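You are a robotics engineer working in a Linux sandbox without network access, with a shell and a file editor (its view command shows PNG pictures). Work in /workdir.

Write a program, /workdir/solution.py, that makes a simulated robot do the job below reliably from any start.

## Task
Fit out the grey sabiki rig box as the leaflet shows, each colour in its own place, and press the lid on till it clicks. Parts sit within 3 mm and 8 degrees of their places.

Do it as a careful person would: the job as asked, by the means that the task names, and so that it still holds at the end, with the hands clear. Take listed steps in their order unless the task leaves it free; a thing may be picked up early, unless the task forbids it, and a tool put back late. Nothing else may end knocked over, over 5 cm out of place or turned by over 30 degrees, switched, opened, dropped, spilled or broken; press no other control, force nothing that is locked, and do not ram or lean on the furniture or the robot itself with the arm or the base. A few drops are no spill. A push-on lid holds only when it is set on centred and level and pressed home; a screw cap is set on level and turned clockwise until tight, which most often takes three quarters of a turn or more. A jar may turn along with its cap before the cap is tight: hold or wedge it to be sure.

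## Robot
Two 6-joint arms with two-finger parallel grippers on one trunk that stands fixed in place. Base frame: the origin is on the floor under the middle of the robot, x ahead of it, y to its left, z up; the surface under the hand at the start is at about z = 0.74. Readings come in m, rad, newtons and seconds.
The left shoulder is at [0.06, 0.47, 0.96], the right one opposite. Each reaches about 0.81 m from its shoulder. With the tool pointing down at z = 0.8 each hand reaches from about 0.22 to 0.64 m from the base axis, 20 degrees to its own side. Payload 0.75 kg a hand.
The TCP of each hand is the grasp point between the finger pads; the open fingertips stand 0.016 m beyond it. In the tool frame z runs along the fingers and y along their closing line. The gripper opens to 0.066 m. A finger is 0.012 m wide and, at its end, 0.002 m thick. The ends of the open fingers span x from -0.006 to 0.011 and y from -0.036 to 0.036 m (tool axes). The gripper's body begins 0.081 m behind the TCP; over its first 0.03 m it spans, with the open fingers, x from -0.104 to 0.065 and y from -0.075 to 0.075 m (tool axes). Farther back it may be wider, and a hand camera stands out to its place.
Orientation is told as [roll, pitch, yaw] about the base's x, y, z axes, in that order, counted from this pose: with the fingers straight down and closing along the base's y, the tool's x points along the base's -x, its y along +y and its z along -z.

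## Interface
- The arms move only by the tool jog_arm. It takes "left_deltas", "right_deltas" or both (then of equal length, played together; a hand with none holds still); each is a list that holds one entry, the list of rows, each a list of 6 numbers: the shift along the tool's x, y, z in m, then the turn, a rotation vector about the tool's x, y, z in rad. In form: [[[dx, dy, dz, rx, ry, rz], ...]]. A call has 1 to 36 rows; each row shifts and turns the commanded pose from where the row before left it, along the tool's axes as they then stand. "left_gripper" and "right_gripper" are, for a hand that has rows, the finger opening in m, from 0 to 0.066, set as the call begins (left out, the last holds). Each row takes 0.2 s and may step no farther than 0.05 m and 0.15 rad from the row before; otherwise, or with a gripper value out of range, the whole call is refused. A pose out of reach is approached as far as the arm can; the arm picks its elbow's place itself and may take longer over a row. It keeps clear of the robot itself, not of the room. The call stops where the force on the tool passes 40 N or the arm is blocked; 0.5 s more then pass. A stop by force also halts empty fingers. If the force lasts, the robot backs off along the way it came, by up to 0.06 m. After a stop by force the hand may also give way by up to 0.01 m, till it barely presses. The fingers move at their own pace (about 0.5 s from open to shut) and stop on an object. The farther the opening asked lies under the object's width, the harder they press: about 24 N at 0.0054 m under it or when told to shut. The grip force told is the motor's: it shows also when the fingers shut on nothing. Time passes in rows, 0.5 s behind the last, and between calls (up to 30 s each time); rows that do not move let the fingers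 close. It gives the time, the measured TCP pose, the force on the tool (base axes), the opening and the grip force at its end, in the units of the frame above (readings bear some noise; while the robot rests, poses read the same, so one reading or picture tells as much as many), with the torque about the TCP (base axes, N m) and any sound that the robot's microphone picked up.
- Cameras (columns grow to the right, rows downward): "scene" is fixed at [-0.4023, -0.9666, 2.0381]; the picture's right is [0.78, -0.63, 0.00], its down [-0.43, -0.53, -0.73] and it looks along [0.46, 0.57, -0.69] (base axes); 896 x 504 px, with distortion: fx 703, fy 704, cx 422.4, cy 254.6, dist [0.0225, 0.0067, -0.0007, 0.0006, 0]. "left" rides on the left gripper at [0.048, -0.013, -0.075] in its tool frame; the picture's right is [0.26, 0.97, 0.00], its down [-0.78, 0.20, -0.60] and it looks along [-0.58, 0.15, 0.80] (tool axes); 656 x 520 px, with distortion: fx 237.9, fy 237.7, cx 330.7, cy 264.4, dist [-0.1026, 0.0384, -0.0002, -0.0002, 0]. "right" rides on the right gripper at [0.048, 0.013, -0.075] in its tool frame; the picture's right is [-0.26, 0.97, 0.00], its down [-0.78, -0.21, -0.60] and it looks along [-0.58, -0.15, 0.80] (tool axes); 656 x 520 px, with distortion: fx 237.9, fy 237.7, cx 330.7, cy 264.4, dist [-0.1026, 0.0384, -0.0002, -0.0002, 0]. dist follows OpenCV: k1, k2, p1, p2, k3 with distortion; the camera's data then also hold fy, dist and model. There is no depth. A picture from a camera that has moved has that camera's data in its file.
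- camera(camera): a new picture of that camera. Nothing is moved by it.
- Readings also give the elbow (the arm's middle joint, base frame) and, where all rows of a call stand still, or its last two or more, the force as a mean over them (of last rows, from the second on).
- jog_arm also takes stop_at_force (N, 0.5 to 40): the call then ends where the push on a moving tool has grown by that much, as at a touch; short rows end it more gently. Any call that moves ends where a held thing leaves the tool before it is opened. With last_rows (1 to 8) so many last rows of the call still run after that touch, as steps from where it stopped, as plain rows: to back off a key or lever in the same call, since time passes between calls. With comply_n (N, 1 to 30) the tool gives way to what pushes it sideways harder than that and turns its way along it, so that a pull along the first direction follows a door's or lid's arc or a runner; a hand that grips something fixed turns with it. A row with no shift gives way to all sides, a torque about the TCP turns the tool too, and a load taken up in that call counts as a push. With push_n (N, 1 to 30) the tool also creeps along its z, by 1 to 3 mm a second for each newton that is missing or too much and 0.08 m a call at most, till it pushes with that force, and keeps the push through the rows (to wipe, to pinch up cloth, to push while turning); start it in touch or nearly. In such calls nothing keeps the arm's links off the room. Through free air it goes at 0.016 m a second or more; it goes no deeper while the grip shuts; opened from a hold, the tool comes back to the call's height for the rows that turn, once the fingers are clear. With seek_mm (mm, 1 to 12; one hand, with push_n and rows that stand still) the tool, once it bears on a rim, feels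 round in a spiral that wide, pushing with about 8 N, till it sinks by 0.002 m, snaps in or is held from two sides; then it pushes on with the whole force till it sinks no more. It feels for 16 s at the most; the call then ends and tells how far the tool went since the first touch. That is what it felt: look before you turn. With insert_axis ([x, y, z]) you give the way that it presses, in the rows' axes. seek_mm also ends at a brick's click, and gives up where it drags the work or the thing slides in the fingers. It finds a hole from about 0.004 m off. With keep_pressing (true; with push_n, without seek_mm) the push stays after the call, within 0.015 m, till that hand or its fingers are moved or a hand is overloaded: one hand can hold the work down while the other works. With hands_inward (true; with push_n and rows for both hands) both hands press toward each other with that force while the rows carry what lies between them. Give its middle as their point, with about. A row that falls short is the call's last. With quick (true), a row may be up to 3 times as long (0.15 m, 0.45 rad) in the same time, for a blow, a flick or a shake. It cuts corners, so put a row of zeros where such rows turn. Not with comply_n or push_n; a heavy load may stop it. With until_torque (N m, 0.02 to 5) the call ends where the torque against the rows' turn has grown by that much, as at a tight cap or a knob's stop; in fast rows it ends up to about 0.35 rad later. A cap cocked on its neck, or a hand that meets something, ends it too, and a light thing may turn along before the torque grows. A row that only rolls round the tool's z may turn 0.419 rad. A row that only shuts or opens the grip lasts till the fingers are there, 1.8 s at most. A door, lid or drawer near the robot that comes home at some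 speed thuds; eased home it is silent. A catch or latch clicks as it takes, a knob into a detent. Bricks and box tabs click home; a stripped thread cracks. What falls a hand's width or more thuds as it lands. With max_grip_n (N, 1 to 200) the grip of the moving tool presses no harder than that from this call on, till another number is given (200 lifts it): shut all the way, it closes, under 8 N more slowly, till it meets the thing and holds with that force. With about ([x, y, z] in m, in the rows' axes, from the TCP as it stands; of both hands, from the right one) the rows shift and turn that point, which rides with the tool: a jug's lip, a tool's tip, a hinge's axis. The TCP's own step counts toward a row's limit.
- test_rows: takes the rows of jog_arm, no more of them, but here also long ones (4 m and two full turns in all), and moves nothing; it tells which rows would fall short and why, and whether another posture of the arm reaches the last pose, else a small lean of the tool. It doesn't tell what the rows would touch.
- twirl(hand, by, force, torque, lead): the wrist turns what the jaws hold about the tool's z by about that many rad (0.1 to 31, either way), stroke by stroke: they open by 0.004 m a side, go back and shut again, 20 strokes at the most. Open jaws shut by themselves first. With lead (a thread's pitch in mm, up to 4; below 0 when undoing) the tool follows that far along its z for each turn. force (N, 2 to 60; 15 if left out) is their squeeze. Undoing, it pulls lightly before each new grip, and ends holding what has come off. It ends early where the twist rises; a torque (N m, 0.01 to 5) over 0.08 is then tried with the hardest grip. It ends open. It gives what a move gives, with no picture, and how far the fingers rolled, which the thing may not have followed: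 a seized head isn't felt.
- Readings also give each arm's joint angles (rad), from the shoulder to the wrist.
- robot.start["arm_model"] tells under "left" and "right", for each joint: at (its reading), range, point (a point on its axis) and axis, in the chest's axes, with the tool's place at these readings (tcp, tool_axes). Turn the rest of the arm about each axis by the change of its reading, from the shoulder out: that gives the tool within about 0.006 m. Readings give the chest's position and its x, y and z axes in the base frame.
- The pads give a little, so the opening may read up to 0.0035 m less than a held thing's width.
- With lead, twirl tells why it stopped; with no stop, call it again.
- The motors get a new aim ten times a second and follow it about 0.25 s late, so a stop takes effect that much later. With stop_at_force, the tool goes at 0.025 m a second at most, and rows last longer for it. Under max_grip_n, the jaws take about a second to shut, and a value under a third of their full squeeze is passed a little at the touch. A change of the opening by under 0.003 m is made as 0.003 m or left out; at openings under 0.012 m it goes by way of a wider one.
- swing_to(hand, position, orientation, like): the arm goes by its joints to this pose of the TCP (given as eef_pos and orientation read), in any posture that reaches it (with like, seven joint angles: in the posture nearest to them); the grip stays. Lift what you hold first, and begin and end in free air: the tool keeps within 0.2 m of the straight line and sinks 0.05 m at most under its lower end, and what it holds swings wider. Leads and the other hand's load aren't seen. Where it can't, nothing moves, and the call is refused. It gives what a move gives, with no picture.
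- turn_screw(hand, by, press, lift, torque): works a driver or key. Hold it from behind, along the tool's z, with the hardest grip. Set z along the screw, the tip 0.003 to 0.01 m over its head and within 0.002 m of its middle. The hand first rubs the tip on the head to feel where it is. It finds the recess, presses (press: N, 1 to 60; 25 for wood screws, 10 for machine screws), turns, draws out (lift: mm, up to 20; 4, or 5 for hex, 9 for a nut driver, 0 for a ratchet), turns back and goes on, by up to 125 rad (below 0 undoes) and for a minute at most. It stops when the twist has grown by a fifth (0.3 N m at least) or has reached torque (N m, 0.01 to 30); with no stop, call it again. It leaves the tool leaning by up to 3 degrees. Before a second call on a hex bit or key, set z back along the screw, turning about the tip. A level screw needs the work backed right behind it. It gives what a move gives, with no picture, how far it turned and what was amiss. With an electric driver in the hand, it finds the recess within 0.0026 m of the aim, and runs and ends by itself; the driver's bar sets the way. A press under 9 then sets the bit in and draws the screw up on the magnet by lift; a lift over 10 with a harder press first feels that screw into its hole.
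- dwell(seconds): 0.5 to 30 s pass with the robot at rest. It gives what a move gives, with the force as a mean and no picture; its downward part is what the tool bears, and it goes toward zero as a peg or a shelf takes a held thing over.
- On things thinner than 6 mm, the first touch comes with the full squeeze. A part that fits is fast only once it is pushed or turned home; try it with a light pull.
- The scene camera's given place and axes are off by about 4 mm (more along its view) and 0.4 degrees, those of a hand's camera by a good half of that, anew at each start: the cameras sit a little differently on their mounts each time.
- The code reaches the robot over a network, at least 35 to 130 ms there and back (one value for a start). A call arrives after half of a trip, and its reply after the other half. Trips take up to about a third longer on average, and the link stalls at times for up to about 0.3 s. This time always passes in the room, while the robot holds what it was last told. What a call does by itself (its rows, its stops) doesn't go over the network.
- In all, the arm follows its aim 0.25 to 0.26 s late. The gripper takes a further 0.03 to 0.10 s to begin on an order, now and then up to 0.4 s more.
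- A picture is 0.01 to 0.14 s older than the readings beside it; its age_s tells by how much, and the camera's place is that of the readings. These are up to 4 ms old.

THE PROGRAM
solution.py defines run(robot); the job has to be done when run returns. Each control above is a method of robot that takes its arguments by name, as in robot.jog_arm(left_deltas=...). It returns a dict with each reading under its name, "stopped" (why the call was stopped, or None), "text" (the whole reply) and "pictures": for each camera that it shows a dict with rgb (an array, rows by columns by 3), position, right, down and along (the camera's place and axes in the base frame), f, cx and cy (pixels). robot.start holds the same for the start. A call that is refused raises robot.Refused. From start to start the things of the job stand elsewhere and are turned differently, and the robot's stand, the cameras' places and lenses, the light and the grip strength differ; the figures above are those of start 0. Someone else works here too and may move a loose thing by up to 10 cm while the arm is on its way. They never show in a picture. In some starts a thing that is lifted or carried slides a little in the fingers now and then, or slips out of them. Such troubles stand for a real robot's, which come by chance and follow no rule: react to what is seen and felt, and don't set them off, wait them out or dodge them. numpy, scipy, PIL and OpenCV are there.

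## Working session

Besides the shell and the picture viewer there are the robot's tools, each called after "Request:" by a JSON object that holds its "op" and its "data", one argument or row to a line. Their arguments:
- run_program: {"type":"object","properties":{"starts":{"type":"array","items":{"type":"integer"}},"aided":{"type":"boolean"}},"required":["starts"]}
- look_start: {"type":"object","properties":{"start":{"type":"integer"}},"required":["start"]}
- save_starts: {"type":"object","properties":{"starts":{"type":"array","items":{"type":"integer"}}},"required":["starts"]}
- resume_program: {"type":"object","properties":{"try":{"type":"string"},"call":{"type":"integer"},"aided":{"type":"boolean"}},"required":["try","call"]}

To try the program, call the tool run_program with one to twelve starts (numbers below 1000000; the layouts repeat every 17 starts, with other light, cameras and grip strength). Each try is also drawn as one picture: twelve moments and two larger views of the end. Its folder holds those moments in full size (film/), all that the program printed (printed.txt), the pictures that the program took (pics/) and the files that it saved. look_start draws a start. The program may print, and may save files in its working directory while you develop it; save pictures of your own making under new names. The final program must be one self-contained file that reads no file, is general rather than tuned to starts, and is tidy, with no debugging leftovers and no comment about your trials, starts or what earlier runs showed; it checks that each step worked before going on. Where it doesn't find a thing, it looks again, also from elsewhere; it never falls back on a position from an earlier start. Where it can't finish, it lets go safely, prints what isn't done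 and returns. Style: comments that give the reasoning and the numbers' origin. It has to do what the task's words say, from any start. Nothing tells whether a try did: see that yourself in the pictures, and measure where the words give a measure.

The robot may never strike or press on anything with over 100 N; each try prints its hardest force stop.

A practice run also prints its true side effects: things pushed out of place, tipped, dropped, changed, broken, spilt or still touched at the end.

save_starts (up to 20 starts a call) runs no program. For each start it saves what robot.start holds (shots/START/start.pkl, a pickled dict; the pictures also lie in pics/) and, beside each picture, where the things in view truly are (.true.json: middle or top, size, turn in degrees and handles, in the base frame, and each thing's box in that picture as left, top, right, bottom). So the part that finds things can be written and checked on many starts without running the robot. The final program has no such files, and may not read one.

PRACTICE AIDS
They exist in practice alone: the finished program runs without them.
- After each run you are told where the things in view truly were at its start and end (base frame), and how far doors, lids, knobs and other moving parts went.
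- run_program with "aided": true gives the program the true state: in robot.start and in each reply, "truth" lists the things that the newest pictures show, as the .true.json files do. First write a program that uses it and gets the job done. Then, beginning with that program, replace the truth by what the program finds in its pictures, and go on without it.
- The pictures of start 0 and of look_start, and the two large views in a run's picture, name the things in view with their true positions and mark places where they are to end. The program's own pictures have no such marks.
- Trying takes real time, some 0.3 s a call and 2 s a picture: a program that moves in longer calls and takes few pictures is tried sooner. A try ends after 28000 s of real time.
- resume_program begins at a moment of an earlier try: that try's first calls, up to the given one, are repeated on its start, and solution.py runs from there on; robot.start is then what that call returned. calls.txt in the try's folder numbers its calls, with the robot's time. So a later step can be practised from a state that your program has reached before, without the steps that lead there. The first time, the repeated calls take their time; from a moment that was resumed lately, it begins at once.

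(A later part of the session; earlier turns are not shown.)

```bash
cd /workdir && md5sum solution.py && cat src/85_work.py
```

```text
9c4ad83f499d1042e610b21f023059bb  solution.py
# ------------------------------------------------------------------ taking

def in_place(part):
    if part.pose is None or part.host is not None and part.host.pose is None:
        return False
    return np.less(part.error(part.pose, part.place), part.tolerance).all()


def clear_of(terrain, tool, opening, height):
    """The tool's pose raised till the fingers stand this high over all that is near them."""
    return raised(tool, max(height - terrain.room(tool[None], finger_points(opening, 0), 5)[0], 0))


def poking_pose(bench, point, *but):
    """The arm and the tool's pose that set the shut fingertips on a point, leaning no more than the reach asks."""
    tools = products(spins(Z, 24), np.array([turn(lean * DEG * Y) for lean in range(-50, 51, 5)])) @ pose(axes=TOOL_DOWN)
    lower_edge = np.where(tools[:, 2, :1] > 0, (-1.2, 0, 15.7), (8.8, 0, 15.7))
    tools[:, :3, 3] = point - np.einsum("nij,nj->ni", tools[:, :3, :3], lower_edge)
    costs = np.array([rate(arm, bench.terrain(*but), pose(8 * Z) @ tools, 0)[0] + 0.15 * (arm is not bench.working)
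                      for arm in bench.arms])
    if not np.isfinite(costs.min()):
        raise Setback("it is out of reach")
    side, number = np.unravel_index(costs.argmin(), costs.shape)
    return bench.arms[side], tools[number]


def dislodge(bench, part):
    """Rake the top of a part that cannot be gripped with the shut fingertips, another way each time."""
    points, terrain = carry(part.pose, part.shape.points), bench.terrain(part)
    top = points[points[:, 2] > points[:, 2].max() - 10]
    righting = unit(-part.pose[:3, 2] * [1, 1, 0] - 0.1 * X)
    ways = [rotation(angle * DEG * Z) @ righting for angle in (0, 180, 90, -90, 45, -45, 135, -135)]
    # First come the ways in which it neither meets something nor falls off an edge, and the one that would right it.
    ways.sort(key=lambda way: abs(terrain.room(pose(25 * way)[None], points, 1)[0]) > 3)
    try:
        for way in np.roll(ways, -count_near(part.mirages, part.pose), 0):
            start, end = (top.mean(0) + far * way for far in (((top - top.mean(0)) @ way).min() - 14, 16))
            start[2] = end[2] = max(top[:, 2].min(), terrain.under(np.linspace(start, end, 20), 10).max() + 4)
            if start[2] < top[:, 2].max() - 3:
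                arm, tool = poking_pose(bench, start, part)
                bench.travel(arm, raised(tool, 25), 0)
                bench.check(arm, arm.land(tool, then=line(tool, pose(end - start) @ tool, 2.5), stop_at_force=25))
                bench.check(arm, arm.shift(raised(arm.tool, 35)))
                return
    finally:
        part.lose(mirage=True)


def look_for(bench, part, view=None):
    if not bench.find(part, view):
        raise Setback("it is nowhere to be seen")
    if in_place(part) and not part.snaps:
        raise Setback("it is in its place after all")


def approach(bench, part):
    """Bring open fingers above a grip on the part. Returns the route, the arm and the grip's number."""
    choice, vouched = None, False
    for _ in range(6):
        if part.pose is None:
            look_for(bench, part)
        route = Route(part, bench.arms, bench.terrain(part))
        choice = route.pick(bench.working, choice)
        if choice is None:
            dislodge(bench, part)
            raise Setback("the fingers have no room around it")
        arm, grip = choice
        for height in (28, 5):
            planned = part.pose
            goal = planned @ part.grips[grip]
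            part.tried = arm, goal
            opening = rate(arm, route.terrain, goal[None], part.widths[grip], route.short)[1][0]
            if not opening:
                break
            above = clear_of(bench.terrain(), goal, opening, height)
            if height > 10:
                bench.travel(arm, above, opening)
            else:
                bench.check(arm, arm.land(above, opening=opening))
            view = bench.look(arm)
            if not bench.see(view, part, (0, 1.5, 2, part.footing), (0, 6, 10, part.footing)) and not vouched:
                # It has been moved, or it just hardly shows in the hand's shadow: views from around it tell which.
                look_for(bench, part, view)
                vouched = np.less(part.error(part.pose, planned), (2, 3)).all()
                break
            if part.ambiguous:
                bench.reconsider(view, part)
            read_label(view, part)
            part.pose = part.twin_nearest(part.pose, planned)       # so that the grip keeps its number
            distance, angle = part.error(part.pose, planned)
            if distance > height / 2 or angle > height:
                break
            # Wide open fingers need no second look from close by.
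            if height < 10 or opening - part.widths[grip] > 9 and distance < 2 and angle < 3:
                return route, arm, grip
    raise Setback("it is never where it was last seen")


def take(bench, part):
    """Shut the fingers on the part and find out how it sits in them. Returns the route and the arm."""
    route, arm, grip = approach(bench, part)
    goal, width, opening = part.pose @ part.grips[grip], part.widths[grip], arm.gap
    above = clear_of(bench.terrain(), goal, opening, 5)
    # The fingertips may come to rest on something. But ribs between them have to be passed over as they shut.
    wide, shut = (route.terrain.room(goal[None], finger_points(gap, gap), 0.9)[0] for gap in (opening, width))
    goal = raised(goal, np.clip(0.3 - shut if shut < wide - 1 else -3 - wide, 0, route.short))
    bench.check(arm, arm.land(above, then=line(above, goal, 3.5)))
    if arm.miss(goal, TIPS)[1] > 4.5 + route.short / 2:
        bench.check(arm, arm.shift(raised(above, 10)))
        part.ambiguous = True
        raise Setback("a finger came down on something")
    arm.set_fingers(0, max_grip_n=part.squeeze)
    gap = arm.gap
    if not max(width - 4.5, 0.6) < gap < width + 2.5:
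        arm.set_fingers(opening)
        bench.check(arm, arm.shift(raised(above, 10)))
        part.lose(mirage=gap < 0.6)
        raise Setback(f"the fingers shut to {gap:.1f} mm on {width:.1f} mm")

    # Between sides that differ by 2 mm, as the carton's do, the opening decides better than any picture.
    for alike in part.look_alikes(part.pose):
        other = width + 2 * (np.abs(goal[:3, 1] @ alike[:3, :3]) - np.abs(goal[:3, 1] @ part.pose[:3, :3])) @ part.half
        if part.axis is None and abs(other - gap) < abs(width - gap) - 1:
            part.pose, width = alike, other
    planned = inverse(part.pose) @ goal

    # The pads centre the part and square it up; along them it stays as the picture shows it.
    bench.see(bench.look(arm), part, (0, 1, 3, (max(part.footing[0], 1), part.footing[1])))
    slid = inverse(arm.tool) @ part.pose @ planned @ pose(PAD)
    in_plane = pose(slid[:3, 3] * [1, 0, 1], rotation(rotvec(slid) * Y))
    arm.load = Load(part, in_plane @ pose(-PAD) @ inverse(planned), width, gap)
    return route, arm


# ------------------------------------------------------------------ placing

# Where the camera says a part is lined up and yet it sits on a rim, these shifts (mm) are tried in turn.
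GROPING = [step()] * 3 + [step(*(1.3 * level(angle))[:2]) for angle in (180, 90, 270, 0)]


class Slid(Exception):
    """The part has moved so far in the fingers that the plan has to be made anew."""


class Setting:
    """Sets the part that an arm holds into a berth."""

    # How much better a slip has to match: more than chance can gain, or less once the part has failed to go in.
    UNLIKELY, LIKELY = 0.17, 0.08
    ASTRAY = 4.5        # mm; more than any berth's play, so the part has caught on a rim and tips in the fingers
    HOST_PLAY = np.array([1.2, 2, 0.3, 0.5 * DEG, 0.5 * DEG, 1.2 * DEG])

    def __init__(self, bench, arm, route, berth, final):
        self.bench, self.arm, self.route, self.berth = bench, arm, route, berth
        self.load, self.part, self.planned = arm.load, arm.load.part, arm.load.pose
        self.host = self.part.host if final else None
        self.final, self.spare = final, self.part.spare if final else route.short
        self.seat = inverse(self.host.pose) @ berth.pose if self.host else berth.pose

    @property
    def target(self):
        """The berth's pose; a round part keeps the spin that it has."""
        target = self.host.pose @ self.seat if self.host else self.seat
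        return self.part.twin_nearest(target, self.arm.tool @ self.load.pose)

    def tool_at(self, offset):
        return nudged(self.target, offset) @ inverse(self.load.pose)

    def miss(self, offset):
        """How far the part's underside is from a step of the way: sideways, and in height."""
        corners = self.part.half * np.array(list(itertools.product((-1, 1), repeat=3)))
        underside = corners[np.argsort(corners @ self.target[2, :3])[:4]]
        return self.arm.miss(self.tool_at(offset), carry(self.load.pose, underside))

    def look(self, margin):
        view = self.bench.look(self.arm)
        self.bench.see_load(self.arm, view, margin)
        if self.host:
            self.bench.see(view, self.host, (0, 0.5, 0.5, LEVEL))
            # The errors of many looks must not add up to much more than the host's play in its bay.
            off = difference(self.host.pose, self.host.place)
            self.host.pose = nudged(self.host.place, off.clip(-self.HOST_PLAY, self.HOST_PLAY))
        distance, angle = self.part.error(self.load.pose, self.planned)
        if distance > 6 or angle > 6:
            raise Slid

    def hover(self):
        """Arrive high enough that neither the arm's error nor a slip on the way makes the part touch."""
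        tool = nudged(self.berth.pose, self.berth.way[0] + step(z=13)) @ inverse(self.load.pose)
        room = self.route.terrain.room(tool[None], self.arm.load_points(), 5)[0]
        self.bench.travel(self.arm, raised(tool, max(8 - room, 0)))
        self.look(self.UNLIKELY)

    def line_up(self, margin):
        """Rehearse the way down to just above the rim, so that the arm's sag there is known."""
        entry = self.berth.way[0]
        for _ in range(2):
            self.bench.check(self.arm, self.arm.land(self.tool_at(entry)))
            self.look(margin)
            sideways, height = self.miss(entry)
            if sideways < 1.5 and abs(height) < 2:
                break

    def passes(self, offset):
        """Whether the part has got down to a step of the way, if need be after a light rub on what it met."""
        ceiling = self.berth.ceiling(offset[2]) - offset[2]
        sideways, height = self.miss(offset)
        if height > ceiling and sideways < self.ASTRAY and not self.bench.clicked(self.part):
            touching = offset + step(z=height - 2)
            ring = [self.tool_at(touching + step(*(1.6 * level(angle))[:2])) for angle in range(0, 405, 45)]
            down = line(self.tool_at(touching), self.tool_at(offset + step(z=-2.5)), 2)
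            self.bench.check(self.arm, self.arm.follow(ring + down, sinking=True))
            sideways, height = self.miss(offset)
        return height <= ceiling and (sideways < self.ASTRAY or not self.berth.rims) or self.bench.clicked(self.part)

    def go_in(self, aside):
        arm = self.arm
        way = [offset + aside for offset in self.berth.way]
        tools = [self.tool_at(offset) for offset in way]
        for number in range(1, len(way)):
            path = line(tools[number - 1], tools[number], 1.3 if way[number][2] > min(self.berth.rims, default=0) - 9 else 2.5)
            if self.berth.wag and way[number][2] > 5:
                path = line(tools[number - 1], tools[number], 0.7)
                wags = self.berth.wag * DEG * np.sin(np.arange(len(path))[::-1] * np.pi / 2)
                path = [tool @ turn(wag * Z) for tool, wag in zip(path, wags)]
            self.bench.check(arm, arm.land(tools[0], then=path) if number == 1 else arm.follow(path, sinking=True))
            if not self.passes(way[number]):
                self.bench.check(arm, arm.shift(tools[0], pace=4))
                return False
        return True

    def let_go(self):
        arm, part, bench = self.arm, self.part, self.bench
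        opening = rate(arm, self.route.terrain, self.tool_at(step())[None], self.load.width, self.spare)[1][0]
        opening = max(opening, opening_for(self.load.width, 1.5))
        felt_high = self.miss(step())[1] > 2.5      # friction may stop it there, but so may a corner on the rail
        part.pose, part.footing = self.target, SLOTTED if self.berth.depth else LEVEL
        arm.set_fingers(opening)
        arm.load = None
        bench.check(arm, arm.shift(clear_of(bench.terrain(), arm.tool, opening, 15), pace=4))
        if self.final and not bench.clicked(part):
            confirm(bench, part, bench.look(arm))
            if felt_high and in_place(part) and not part.snaps:
                review(bench, [part], bench.views_around(part.pose))

    def carry_out(self):
        """Returns whether the part went in."""
        self.hover()
        for number, aside in enumerate(GROPING):
            if number or self.berth.wag:
                self.line_up(self.LIKELY if number else self.UNLIKELY)
            if self.go_in(aside):
                self.let_go()
                return True
        return False


def inspect(bench, part, suspects=()):
    """Look at a part in its berth from three sides. It counts as there unless it is seen to be otherwise."""
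    seat = part.pose
    found = bench.examine(part, Sighting(seat, SLOTTED), suspects)
    if found.edges < part.least_score + 0.05:
        if not bench.find(part):
            part.pose, part.footing = seat, SLOTTED
    elif part.error(found.pose, seat)[1] > 45 or found.footing == PERCHED and found.pose[2, 3] > seat[2, 3] - 1:
        part.pose, part.footing = found.pose, found.footing


def confirm(bench, part, view):
    """See that a part sits where it was felt to go and not on a rim."""
    read_label(view, part)
    expected, others = part.pose, bench.around(part)
    guesses = [(0, 1, 1.5, SLOTTED)] + [(height, 1.5, 3, PERCHED) for height in (6, 12, 18)] + [(0, 5, 10, PERCHED)]
    seated, *perched = (fit_at_rest(view, part, raised(expected, height), others, *doubts) for height, *doubts in guesses)
    part.pose = seated.pose
    if not in_place(part) or seated.score < max(0.4, max(match.score for match in perched) - 0.08):
        part.pose = expected
        inspect(bench, part, [match.pose for match in perched])


def review(bench, parts, views):
    """See from several sides that parts sit all the way down, as one camera cannot. A closer look settles any doubt."""
    for part in parts:
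        if views and in_place(part):
            others = bench.around(part)
            seated = fit_in_stereo(views, part, others, resting(part, 1, 2, SLOTTED))
            # With its front or rear edge on the 6 mm rail, a part of the front row is 3 mm high and tipped by 10 degrees.
            perched = max((fit_in_stereo(views, Body(part.shape, nudged(part.pose, step(z=3, about_y=tip))), others, spread(2, 6))
                           for tip in (0, 10, -10)), key=lambda match: match.score)
            high = perched.score > seated.score + 0.15 and perched.pose[2, 3] > part.pose[2, 3] + 1.8
            if high or seated.count > 60 and seated.score < 0.43:
                inspect(bench, part, [perched.pose] + [raised(part.pose, height) for height in (5, 10)])


def put_aside(bench, arm):
    """Lay the load on the bare board just as it is held."""
    part, terrain = arm.load.part, bench.terrain()
    points = np.vstack([arm.load_points(), finger_points(opening_for(arm.load.width, 7), 0), BODY_POINTS])
    here = (arm.tool @ arm.load.pose)[:3, 3]
    tools = np.array([pose(spot_at - here + 100 * Z) @ arm.tool for spot_at, _ in terrain.free_spots()])
    tools[:, 2, 3] += 2 - terrain.room(tools, points, 5)
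    tool = tools[(posture_cost(arm, tools).clip(0, 99) + tools[:, 2, 3] / 10).argmin()]
    bench.travel(arm, tool)
    arm.set_fingers(opening_for(arm.load.width, 7))
    part.pose, arm.load = arm.tool @ arm.load.pose, None
    bench.check(arm, arm.shift(raised(arm.tool, 50)))
    part.lose()


def empty_hands(bench):
    for arm in bench.arms:
        if arm.load:
            put_aside(bench, arm)


def put(bench, arm, route):
    """Set the load in its place, or where it can be taken with a better grip."""
    for _ in range(5):
        choice = route.berth_for(arm)
        if choice is None:
            break
        try:
            if Setting(bench, arm, route, *choice).carry_out():
                return
            route.rule_out(choice[0])
        except Slid:
            continue
    raise Setback("it does not go in as it is held")


def fit(bench, part):
    """Bring a part to its place. Returns whether it is seen to be there."""
    setbacks = 0
    for _ in range(9):
        if in_place(part) or bench.clicked(part) or setbacks > 4:
            break
        lost_at = part.last
        try:
            empty_hands(bench)
            route, arm = take(bench, part)
            put(bench, arm, route)
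        except (Setback, bench.robot.Refused) as setback:
            print(f"{part.name}: {setback}")
            part.grudges += [part.tried] if part.tried else []
            setbacks += 1 + (part.pose is None and part.last is lost_at)      # a vain search of the whole table counts double
    return in_place(part) or bench.clicked(part)


# ------------------------------------------------------------------ the job

def press_home(bench, lid, y):
    """Press on the lid's handle, harder and harder till it clicks. Returns whether the lid is felt to be seated."""
    arm, touching = poking_pose(bench, carry(lid.place, (0, y, lid.half[2])))
    bench.travel(arm, raised(touching, 15), 0)
    bench.look(arm)
    bench.check(arm, arm.land(raised(touching, -2)))
    seated = True
    # The robot stops a push at 40 N, but only a moment later: the last step gets to about 45 N.
    for force in (10, 15, 20, 25, 30, 34, 37, 50):
        if bench.clicked(lid) or arm.bear_down(force):
            break
        # A seated lid's handle is felt up to 2 mm high; one with a side on the lip, 5 mm.
        sideways, height = arm.miss(touching, TIPS)
        seated = force > 10 or height < 3.5
        if sideways > 12 or not seated:
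            break
    bench.check(arm, arm.shift(raised(touching, 25), pace=4))
    return seated


def do_job(bench):
    """Returns the names of what is not done."""
    bench.get_ready()
    bench.survey()
    *contents, lid = bench.parts
    for _ in range(4):
        for group in bench.steps[:-1]:
            if group[0].host and not bench.box_views:
                bench.picture_box()
            # Within a step the order is free, and a part that is hemmed in may have room once the others are in.
            failed = [part for part in group if not fit(bench, part)]
            if not all(fit(bench, part) for part in failed):
                return [part.name for part in bench.parts if not in_place(part)]
        # A later part may have dragged an earlier one up.
        review(bench, contents, list(filter(None, (bench.look_at((-35, y), 125) for y in (75, 0, -75)))))
        if not all(map(in_place, contents)):
            continue
        for arm in bench.arms:
            arm.clicked = False
        if fit(bench, lid):
            # In the middle, and if need be toward each end.
            seated = all(bench.clicked(lid) or press_home(bench, lid, y) for y in (0, 25, -25))
            if bench.clicked(lid):
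                return []
            if seated:      # it may hold without having been heard, and would then lift the box
                return ["the lid's click"]
            take(bench, lid)
        empty_hands(bench)      # off with the lid, for another look at what is under it
    return [part.name for part in bench.parts if not in_place(part)]


def run(robot):
    bench = Bench(robot)
    try:
        undone = do_job(bench)
        print("Not done: " + ", ".join(undone) if undone else "The box is fitted out and shut.")
    except (Setback, robot.Refused) as setback:
        print(f"Not done: {setback}")
    for _ in range(3):
        try:
            empty_hands(bench)
            bench.park()
            return
        except (Setback, robot.Refused) as setback:
            print(f"The hands are not clear yet: {setback}")
```

```bash
cd /workdir && cat src/40_parts.py
```

```text
# ------------------------------------------------------------------ the parts
# A part's own axes have their origin in its middle and lie along the kit's once it is in place.

PAD = np.array([3.8, 0, 11])        # tool axes: the middle of a fingertip's last 10 mm
FULL_GRIP = 200


def spins(axis, count):
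    result = np.tile(np.eye(4), (count, 1, 1))
    result[:, :3, :3] = Rotation.from_rotvec(np.outer(np.arange(count) * 2 * np.pi / count, axis)).as_matrix()
    return result


def products(first, second):
    return (first[:, None] @ second).reshape(-1, 4, 4)


def step(x=0, y=0, z=0, about_x=0, about_y=0):
    return np.array([x, y, z, about_x * DEG, about_y * DEG, 0])


# How firmly a part's footing fixes it: standard deviations of its lean (degrees) and its height (mm).
LEVEL, SLOTTED, PERCHED = (0.3, 0.1), (2, 0.15), (4, 1.5)


class Berth:
    """A pose to set a part down in, the heights of the rims that it has to pass, and the way there as steps from that pose.

    The first step is in free air; on the later ones the part may touch walls.
    While it passes the rims, the wrist wags it by so many degrees.
    """

    def __init__(self, where, rims=(), way=None, wag=0):
        self.pose, self.rims, self.wag = where, rims, wag
        self.depth = max(rims, default=0)
        self.way = way or [step(z=z) for z in (self.depth + 2.5, self.depth - 4.5) if z > 1.5] + [step(z=-0.5)]

    def at(self, where):
        return Berth(where, self.rims, self.way, self.wag)

    def ceiling(self, height):
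        """How high a part that was sent to this height may stay by friction and still have passed the rims above."""
        if not self.rims:
            return 8        # on the bare board, a part that stops early just sits lower in the fingers
        rim = min([rim for rim in self.rims if rim > height] + [6] * int(height < 0))      # at the end, the box's lowest rib
        return max(0.8 * rim, rim - 1.3)


class Part(Body):
    """One thing of the kit: its shape, how it can be held and lie, and where it belongs."""

    loose = True

    def __init__(self, name, solids, berth, holds, turns=(), axis=None, homes=(), squeeze=FULL_GRIP, spare=0):
        super().__init__(Shape(solids), None)
        self.name, self.berth, self.axis, self.homes = name, berth, axis, list(homes)
        self.colour = solids[0].colour
        # What to look for it by: each key is a colour (None for holes) and the corners of the patches that have it.
        self.keys = [(self.colour, [np.vstack([solid.corners[::len(solid.corners) // 16 or 1] for solid in solids
                                               if (solid.colour == self.colour).all()])])]
        self.squeeze = squeeze          # N
        self.spare = spare              # mm it may be let fall when the fingers have no room at the very bottom
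        self.relays = list(homes)       # where it can wait upright for another grip
        self.host = None                # the part that it sits in
        self.least_score = 0.3          # the share of its edges that has to show
        self.tolerance = (2.7, 7)       # the task's 3 mm and 8 degrees, less what the camera may be off
        self.snaps = False              # whether it clicks home
        self.labels = []                # what tells its sides apart: a face's pose and its picture, 2 px a millimetre
        self.eye = None                 # or what tells its ends apart: the middle of a ring of brass wire
        self.shortfalls = (0, 3)        # mm by which the fingers may stay above a grip, where nothing else will do
        self.half = np.abs(self.shape.corners).max(0)
        self.tallest = min(self.half.max() / 1.2, 30)       # how high its middle can be with it other than upright
        self.footing = SLOTTED
        self.last = np.eye(4)           # where it was when it got lost
        self.tried = None               # the arm and the tool's pose of the latest grip on it
        self.grudges = []               # those of the grips that came to nothing
        self.mirages = []               # spots where it seemed to be but could not be taken
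        self.ambiguous = False          # whether a close look still has to tell which way it lies

        # Twins are the turns that leave the part looking the same.
        flips = np.eye(4)[None]
        for flip in turns:
            flips = products(flips, spins(flip, 2))
        self.twins = flips if axis is None else products(flips, spins(axis, 24))
        self.fine_twins = flips if axis is None else products(flips, spins(axis, 360))

        # A hold is a pad point, a closing line, a width and a cost; the hand may come from any side of it.
        grips = []
        for point, closing, _, _ in holds:
            first = pose(axes=np.c_[np.cross(Z, closing), closing, -Z] if closing[2] == 0 else np.c_[Y, Z, X])
            grips.append(pose(point) @ products(spins(closing, 48) @ first, spins(Z, 2)) @ pose(-PAD))
        self.grips = np.concatenate(grips)
        self.widths, self.grip_costs = np.repeat([hold[2:] for hold in holds], 96, axis=0).T

    @property
    def place(self):
        return self.berth.pose if self.host is None else self.host.pose @ self.berth.pose

    def lose(self, mirage=False):
        if self.pose is not None:
            self.mirages += [self.pose[:3, 3]] * mirage
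            self.last, self.pose = self.pose, None

    def twin_nearest(self, target, where):
        twins = target @ self.fine_twins
        return twins[np.einsum("nij,ij->n", twins[:, :3, :3], where[:3, :3]).argmax()]

    def error(self, where, target):
        """Distance (mm) and angle (degrees) from a target."""
        off = difference(where, self.twin_nearest(target, where))
        return np.linalg.norm(off[:3]), np.linalg.norm(off[3:]) / DEG

    def distinct(self, poses):
        """The poses, less those that are twins of an earlier one."""
        found, twins = [], np.zeros((1, 9))
        for where in poses:
            if (twins @ where[:3, :3].ravel()).max() < 2.99:        # the trace of a turn by 6 degrees
                found.append(where)
                twins = np.vstack([twins, (where @ self.fine_twins)[:, :3, :3].reshape(-1, 9)])
        return found

    def righted(self, where):
        """The twin of a pose that has the same side up as one of the rests, so that their grips agree."""
        twins, ups = where @ self.fine_twins, np.array([rest[2, :3] for rest in self.rests])
        kept = np.einsum("nii->n", self.fine_twins)
        return twins[((twins[:, 2, :3] @ ups.T).max(1) + 1e-4 * kept).argmax()]

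    def look_alikes(self, where):
        """The poses on the same footing that fill the same space to 2 mm, this one first; none stands on its head."""
        cube = Rotation.create_group("O").as_matrix()
        others = [where @ pose(axes=axes) for axes in cube if np.abs(np.abs(axes) @ self.half - self.half).max() < 2]
        others = self.distinct([where] + [self.righted(other) for other in others if other[2, 2] > -0.5])
        return [raised(other, (np.abs(other[2, :3]) - np.abs(where[2, :3])) @ self.half) for other in others]

    def rests(self):
        """The poses in which it can lie on a level top at the origin, twins left out."""
        found = []
        for vector in (0 * X, X, -X, Y, -Y, 2 * X):
            lying = turn(vector * np.pi / 2)
            up = lying[2, :3]
            footprint = np.sort(self.half[np.abs(up) < 0.5])
            height = -(self.shape.corners @ up).min()
            steady = footprint[0] > 0.2 * height and (height <= self.tallest or up[2] > 0.5)
            if steady and not any((self.twins[:, :3, :3] @ up @ other[2, :3]).max() > 0.99 for other in found):
                found.append(raised(lying, height))
        return found


def plate(half, colour):
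    return block(*[(-h, h) for h in half], colour)


def level(degrees):
    return np.array([np.cos(degrees * DEG), np.sin(degrees * DEG), 0])


def in_front_row(y, half_height, room):
    """A berth between the front wall and the rail, for a part that has this much room each way along x.

    The wall stands 20 mm over the floor, the ribs across 12 mm and the rail 6 mm. So the part passes one rim
    at a time, keeping off the wall and the corners at first, and is then leant on the wall to pass the rail.
    """
    clear, lean, inward = 1.5, 2 * room - 3.2, -y / 120
    return Berth(pose((BAY_X, y, FLOOR_Z + half_height)), (20, 12, 6),
                 [step(clear, inward, 22.5), step(clear, inward, 15.5), step(lean, 0, 7), step(lean, 0, -0.5)])


HOLES = {8: -31.5, 7: -9.5, 6: 12.5, 5: 34.5}       # the rack's holes along its length, by the sinker's radius
HOLE_DEPTH = 22


def make_rack():
    solids = [plate((14.9, 45.9, 15), (230, 194, 141))]
    solids += [spot(r + 0.9, (0, y), 15, (80, 63, 43)) for r, y in HOLES.items()]
    holds = [((0, y, z), X, 29.8, cost + abs(y) / 60) for y in (0, -15, 15) for z, cost in ((10.5, 0), (0, 0.5), (12.5, 4))]
    holds += [((x, y, 0), Z, 30, 0.5 + abs(x) / 4) for x in (0, -12.5, 12.5) for y in (-20.5, 23.5)]     # between the holes
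    rack = Part("sinker rack", solids, in_front_row(58, 15, 0.6), holds, spare=4)
    rack.least_score = 0.5
    rack.tallest = 46       # too long to be held by its ends, it gets off its side only by way of standing on one
    # Its wood is hardly told from the board's, but its holes are.
    rack.keys.insert(0, (None, [hole.corners[24::2] for hole in solids[1:]]))
    across, along = np.mgrid[-11:11:0.5, -43:43:0.5]
    wood = np.all([np.hypot(across, along - y) > r for r, y in HOLES.items()], 0)
    rack.labels = [(pose(15 * Z, np.c_[Y, -X, Z]), wood.astype(np.float32))]
    return rack


def make_sinker(radius, rack):
    solids = [lathe([(radius, -21.5), (radius, 12.5), (radius / 2, 16.5)], (105, 98, 95))]
    holds = [((0, 0, z), level(a), 2 * radius, cost) for a in range(0, 180, 15) for z, cost in ((8.5, 0), (0, 0.5), (-15, 1))]
    holds.append(((0, 0, 0), Z, 43, 1.5))       # end to end, with its eye
    berth = Berth(pose((0, HOLES[radius], 15 - HOLE_DEPTH + 21.5)), [HOLE_DEPTH])
    sinker = Part(f"{2 * radius} mm sinker", solids, berth, holds, axis=Z, spare=4,
                  homes=[Berth(pose((STRIP_X, STRIP_YS[radius], 3 + 21.5)), [9])])
    sinker.host, sinker.eye = rack, 18.5 * Z
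    sinker.shortfalls += (7.5,)         # from a winder's slot, no more than a pinch of it stands out
    return sinker


def make_long_divider():
    # Its length leaves 0.6 mm at each end. So it goes in tipped: the low end first, with room to spare,
    # and the other follows while the first is kept against its wall. An end that comes down beside its slot
    # only pivots the plate in the fingers and is not felt, so both ends are wagged by 2 mm to find their slots.
    # The wagging hand sinks some 3 mm below its command, so the shift toward the wall starts that much higher.
    way = [step(y=y, z=z, about_x=-2.8) for y, z in ((-0.9, 28), (-0.9, 22.5), (2.2, 19.5), (2.2, 10))]
    # Tipped like that, the ends pass the 20 mm wall while the middle is 5 mm higher and 5 mm lower.
    berth = Berth(pose((DIVIDER_X, 0, FLOOR_Z + 16)), (25, 15), way + [step(y=0.5, z=2), step(z=-0.5)], wag=1.1)
    holds = [((0, y, 9), X, 3, abs(y) / 90 + (y / 75) ** 2) for y in range(-90, 91, 15)]
    return Part("long divider", [plate((1.5, 107.4, 16), WHITE)], berth, holds, turns=(Z, X),
                homes=[Berth(pose((RAIL_X, RAIL_Y, 16)), [12])])


def make_short_divider(groove_y, clip_y):
    holds = [((0, 0, 12.5), Y, 3, 0), ((0, 0, 12.5), X, 29.8, 2)]
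    return Part("short divider", [plate((14.9, 1.5, 17), WHITE)], in_front_row(groove_y, 17, 0.6), holds, turns=(Z, X),
                homes=[Berth(pose((CLIP_X, clip_y, 17)), [12])], spare=3)


# The word on the carton, 36 x 13 mm. It reads from the bottom up, and nothing else tells the top from the bottom.
SNAPS = (" ####  ## ###   ####  ######  #### ",
         "## ### ######   ####  ## ### ## ###",
         "####   ######  ###### ###### ####  ",
         "  #### ######  ###### #####    ####",
         "## ### ## ###  ###### ###    ## ###",
         " ####  ## ### ### ### ###     #### ")


def make_carton():
    holds = [((0, 0, z), closing, width, cost) for closing, width in ((X, 28.4), (Y, 26.5))
             for z, cost in ((16.5, 0), (0, 0.3))] + [((0, 0, 0), Z, 48, 1)]
    carton = Part("snap carton", [plate((14.4, 13.4, 24), (135, 85, 60))], in_front_row(-90.5, 24, 1.3),
                  holds, turns=(Z,), squeeze=8)
    word = cv2.resize((np.array([list(row) for row in SNAPS]) == "#").astype(np.float32), (72, 26))
    carton.labels = [(pose(14.4 * side * X, np.c_[Z, -side * Y, side * X]), word) for side in (-1, 1)]
    return carton


def make_tube(name, colour, y):
    solids = [lathe([(10.75, -23.2), (10.75, 12.5)], colour), lathe([(11.35, 12.5), (11.35, 23.2)], colour)]
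    holds = [((0, 0, z), level(a), width, cost) for a in range(0, 180, 15)
             for z, width, cost in ((18, 22.2, 0), (0, 21, 0.3), (7, 21, 0.6), (-9, 21, 0.6))] + [((0, 0, 0), Z, 46.4, 1)]
    return Part(f"{name} bead tube", solids, Berth(pose((BAY_X, y, FLOOR_Z + 23.2)), [10.5]), holds, axis=Z, squeeze=15)


WINDERS = {"red": (172, 48, 42), "orange": (228, 112, 43), "yellow": (232, 182, 45), "green": (65, 115, 60),
           "teal": (46, 108, 100), "blue": (56, 82, 130), "purple": (118, 74, 138)}     # in the leaflet's order


def make_winder(name, slot_y):
    """A winder's own z is its axis, which lies along the box."""
    on_edge = rotation(X * np.pi / 2)
    solids = [lathe([(26.5, 2.2 * s), (26.5, 7.5 * s)], WINDERS[name], facets=48) for s in (-1, 1)]
    solids += [lathe([(25.9, -2.2), (25.9, 2.2)], (185, 180, 160)), lathe([(10.2, -7.55), (10.2, 7.55)], (215, 200, 180))]
    slots = {y: Berth(pose((WINDER_X, y, FLOOR_Z + 26.5), on_edge), [16]) for y in SLOT_YS}
    holds = [(17 * level(a), Z, 15, 0) for a in range(0, 360, 30)]
    holds += [((0, 0, 0), level(a), 53, 1) for a in range(0, 180, 15)]
    winder = Part(f"{name} winder", solids, slots[slot_y], holds, turns=(X,), axis=Z,
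                  homes=[Berth(pose((STAND_X, y, 26.2), on_edge), [14]) for y in STAND_YS])
    winder.relays += slots.values()
    return winder


def make_lid():
    solids = [block((-7, 7), (-39.4, 39.4), (23, 39), (95, 90, 88)), plate((53.4, 114.2, 23), (190, 165, 140))]
    holds = [((0, y, 32), X, 14, abs(y) / 40) for y in range(-30, 31, 10)]
    loose = SHOULDER_Z + 1      # where its rim rests till it is pressed home
    rims = LIP_Z - loose, (LIP_Z - loose) / 2       # with just one end on the lip, its middle is half as high
    lid = Part("lid", solids, Berth(pose((0, 0, loose + 23)), rims), holds, turns=(Z,))
    lid.snaps = True
    lid.tolerance = (2, 2)      # with one side on the lip it leans by 2.7 degrees or more
    return lid


def leaflet_steps():
    """The parts, in the groups and the order of the leaflet's steps 2 to 8."""
    rack = make_rack()
    return [[rack],
            [make_sinker(radius, rack) for radius in HOLES],
            [make_long_divider()],
            [make_short_divider(*ys) for ys in zip(GROOVE_YS, CLIP_YS)],
            [make_carton(), make_tube("pink", (240, 130, 155), RING_YS[1]), make_tube("green", (132, 195, 73), RING_YS[0])],
            # The far slots first: their winders change hands in a middle slot, which has to be free for that.
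            [make_winder(*pair) for pair in zip(WINDERS, SLOT_YS)][::-1],
            [make_lid()]]


# The leaflet: an A3 card that leans back by 29.5 degrees, with its lower edge at the origin.
EASEL = Shape([Solid([[(x + dx, y, z) for dx, y in ((0, -210), (0, 210), (3, 210), (3, -210))]
                      for x, z in ((0, 0), (149, 263))], (250, 240, 225))])
```

View /workdir/tmp/a.png

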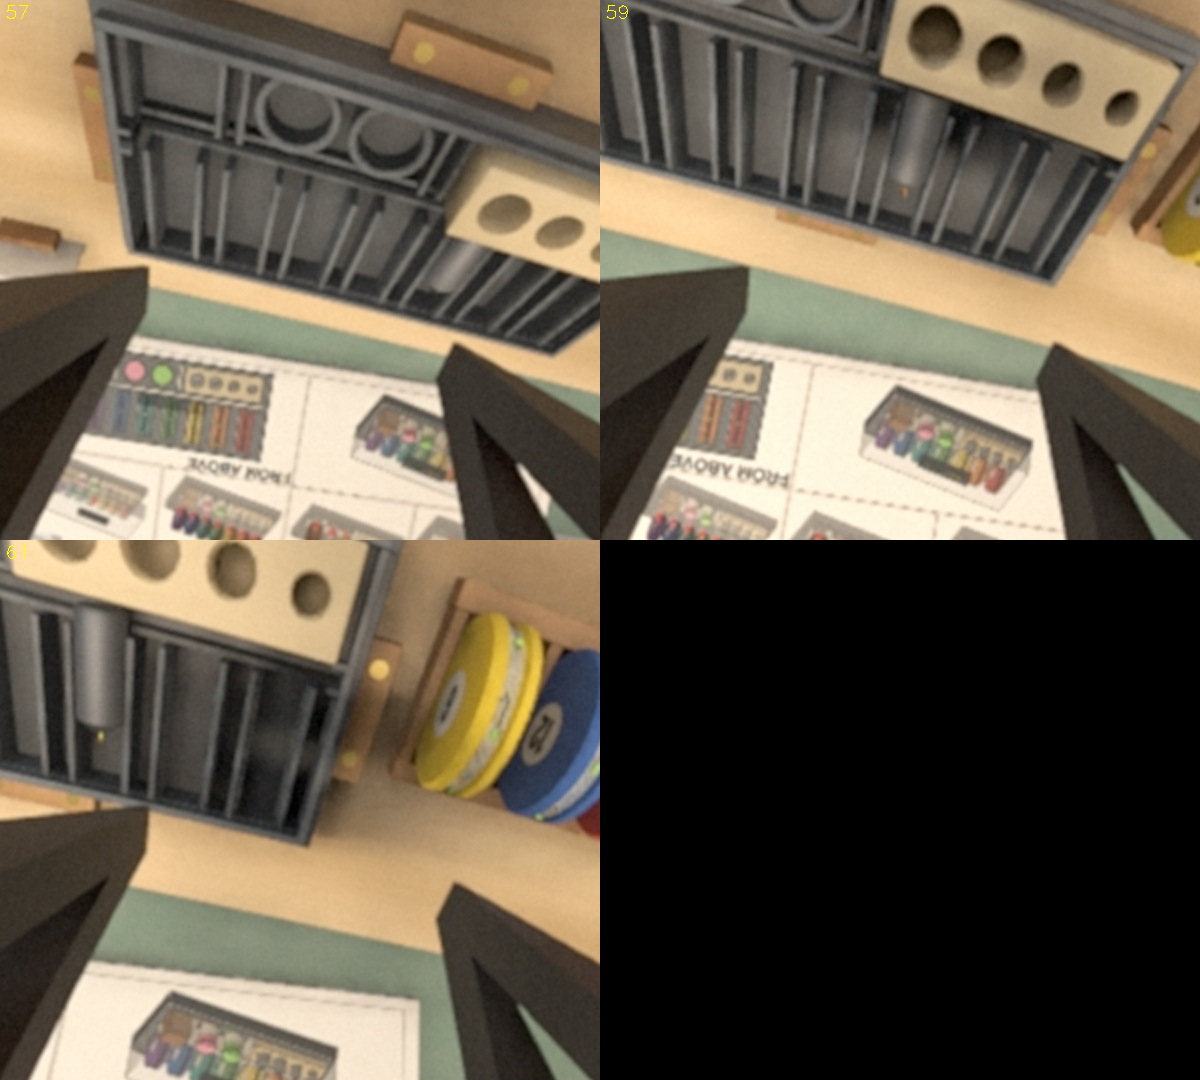

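```bash
cd /workdir && cat runs/036_start14/printed.txt | tail -30; ls runs/036_start14 | head; cat src/30_kit.py
```

```text
16 mm sinker: it slipped out of the fingers
16 mm sinker: the fingers shut to 21.6 mm on 16.0 mm
16 mm sinker: the fingers have no room around it
16 mm sinker: the fingers have no room around it
16 mm sinker: it is nowhere to be seen
16 mm sinker: it is nowhere to be seen
16 mm sinker: the fingers shut to 0.0 mm on 16.0 mm
16 mm sinker: it is nowhere to be seen
Not done: 16 mm sinker, long divider, short divider, short divider, snap carton, pink bead tube, green bead tube, purple winder, blue winder, teal winder, green winder, yellow winder, orange winder, red winder, lid
calls.txt
film
film.png
log.txt
pics
printed.txt
rec.pkl
solution.py
# ------------------------------------------------------------------ the kit
# Kit axes: the origin lies on the board under the middle of the box, y runs along the box
# to the robot's left, z is up. Sizes were measured in close pictures of the kit; colours
# are those of a level face in plain light, and only their ratios count.

BACKGROUND, TABLE, BOARD = (150, 140, 130), (122, 137, 112), (218, 172, 118)
GREY, WOOD, BRASS, WHITE = (98, 96, 93), (165, 114, 70), (215, 175, 95), (240, 235, 225)

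TABLE_Z, FLOOR_Z, SHOULDER_Z, LIP_Z = -18, 4, 18, 24
BAY_X, DIVIDER_X, WINDER_X = -31.5, -11, 18.75      # the three rows, front to back, as in the leaflet's top view
SLOT_YS = range(90, -91, -30)
GROOVE_YS, RING_YS = (6, -71), (-16, -49)

# Where the board's holders keep the parts that are not loose.
STAND_X, STAND_YS = -15, range(151, 356, 34)
STRIP_X, STRIP_YS = -155, {8: 270, 7: 190, 6: 310, 5: 230}      # by the sinker's radius
CLIP_X, CLIP_YS = -140, (-20, -65)
RAIL_X, RAIL_Y = 80, -250


def kit_shape():
    """The table, the board with its holders, and the empty box."""
    solids = [block((-245, 500), (-900, 700), (-40, TABLE_Z), TABLE, drawn=False),
              block((-194.6, 104.4), (-379.3, 379.3), (TABLE_Z, 0), BOARD),
              block((-47, 47), (-108, 108), (0, FLOOR_Z), (62, 60, 58), drawn=False),
              block((STAND_X - 25, STAND_X + 25), (151, 355), (0, 0.1), (55, 42, 28), drawn=False),
              block((STRIP_X - 14.2, STRIP_X + 14.2), (170, 330), (0, 12), WOOD, shade=0.55)]
    solids += [spot(r + 1.3, (STRIP_X, y), 12, (50, 35, 25)) for r, y in STRIP_YS.items()]
    for y in RING_YS:
        solids += [lathe([(14.2, FLOOR_Z), (14.2, 14.5)], GREY, (BAY_X, y), shade=0.25),
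                   spot(11.9, (BAY_X, y), 14.5, (45, 45, 44))]

    def add(colour, xs, ys, zs):
        solids.append(block(xs, ys, zs, colour, shade=0.35 if colour == GREY else 0.5))

    for s in (-1, 1):
        def band(middle, near, far):
            return middle + s * near, middle + s * far

        for x, y, zs in ((53.5, 114.5, (0, SHOULDER_Z)), (50, 111, (SHOULDER_Z, LIP_Z))):
            add(GREY, band(0, 47, x), (-y, y), zs)
            add(GREY, (-x, x), band(0, 108, y), zs)
        add(GREY, (-47, -16), band(0, 105, 108), (FLOOR_Z, 16))
        add(GREY, band(DIVIDER_X, 2.9, 4.9), (-108, 108), (FLOOR_Z, 10))
        for y in SLOT_YS:
            add(GREY, (-6, 47), band(y, 8.9, 11), (FLOOR_Z, 20))
        for y in GROOVE_YS:
            add(GREY, (-47, -16), band(y, 2.9, 4.9), (FLOOR_Z, 16))
        add(WOOD, band(0, 54.4, 65.9), (-25, 25), (0, 9))
        add(WOOD, (-25, 25), band(0, 115.5, 127), (0, 9))
        for e in (-1, 1):
            add(GREY, band(DIVIDER_X, 2.9, 4.9), (e * 104, e * 108), (FLOOR_Z, LIP_Z))
            solids += [spot(3, (s * 60.1, e * 16), 9, BRASS), spot(3, (e * 16, s * 121.2), 9, BRASS)]
            add(WOOD, band(RAIL_X, 2.2, 8), (RAIL_Y + e * 65, RAIL_Y + e * 95), (0, 12))
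        add(WOOD, band(STAND_X, 25.4, 33.1), (137.2, 369.4), (0, 13.8))
        for y in STAND_YS:
            add(WOOD, (STAND_X - 25.4, STAND_X + 25.4), band(y, 9.4, 13.2), (0, 14))
        for y in CLIP_YS:
            add(WOOD, (CLIP_X - 17, CLIP_X + 17), band(y, 1.8, 8), (0, 12))
    return Shape(solids)
```

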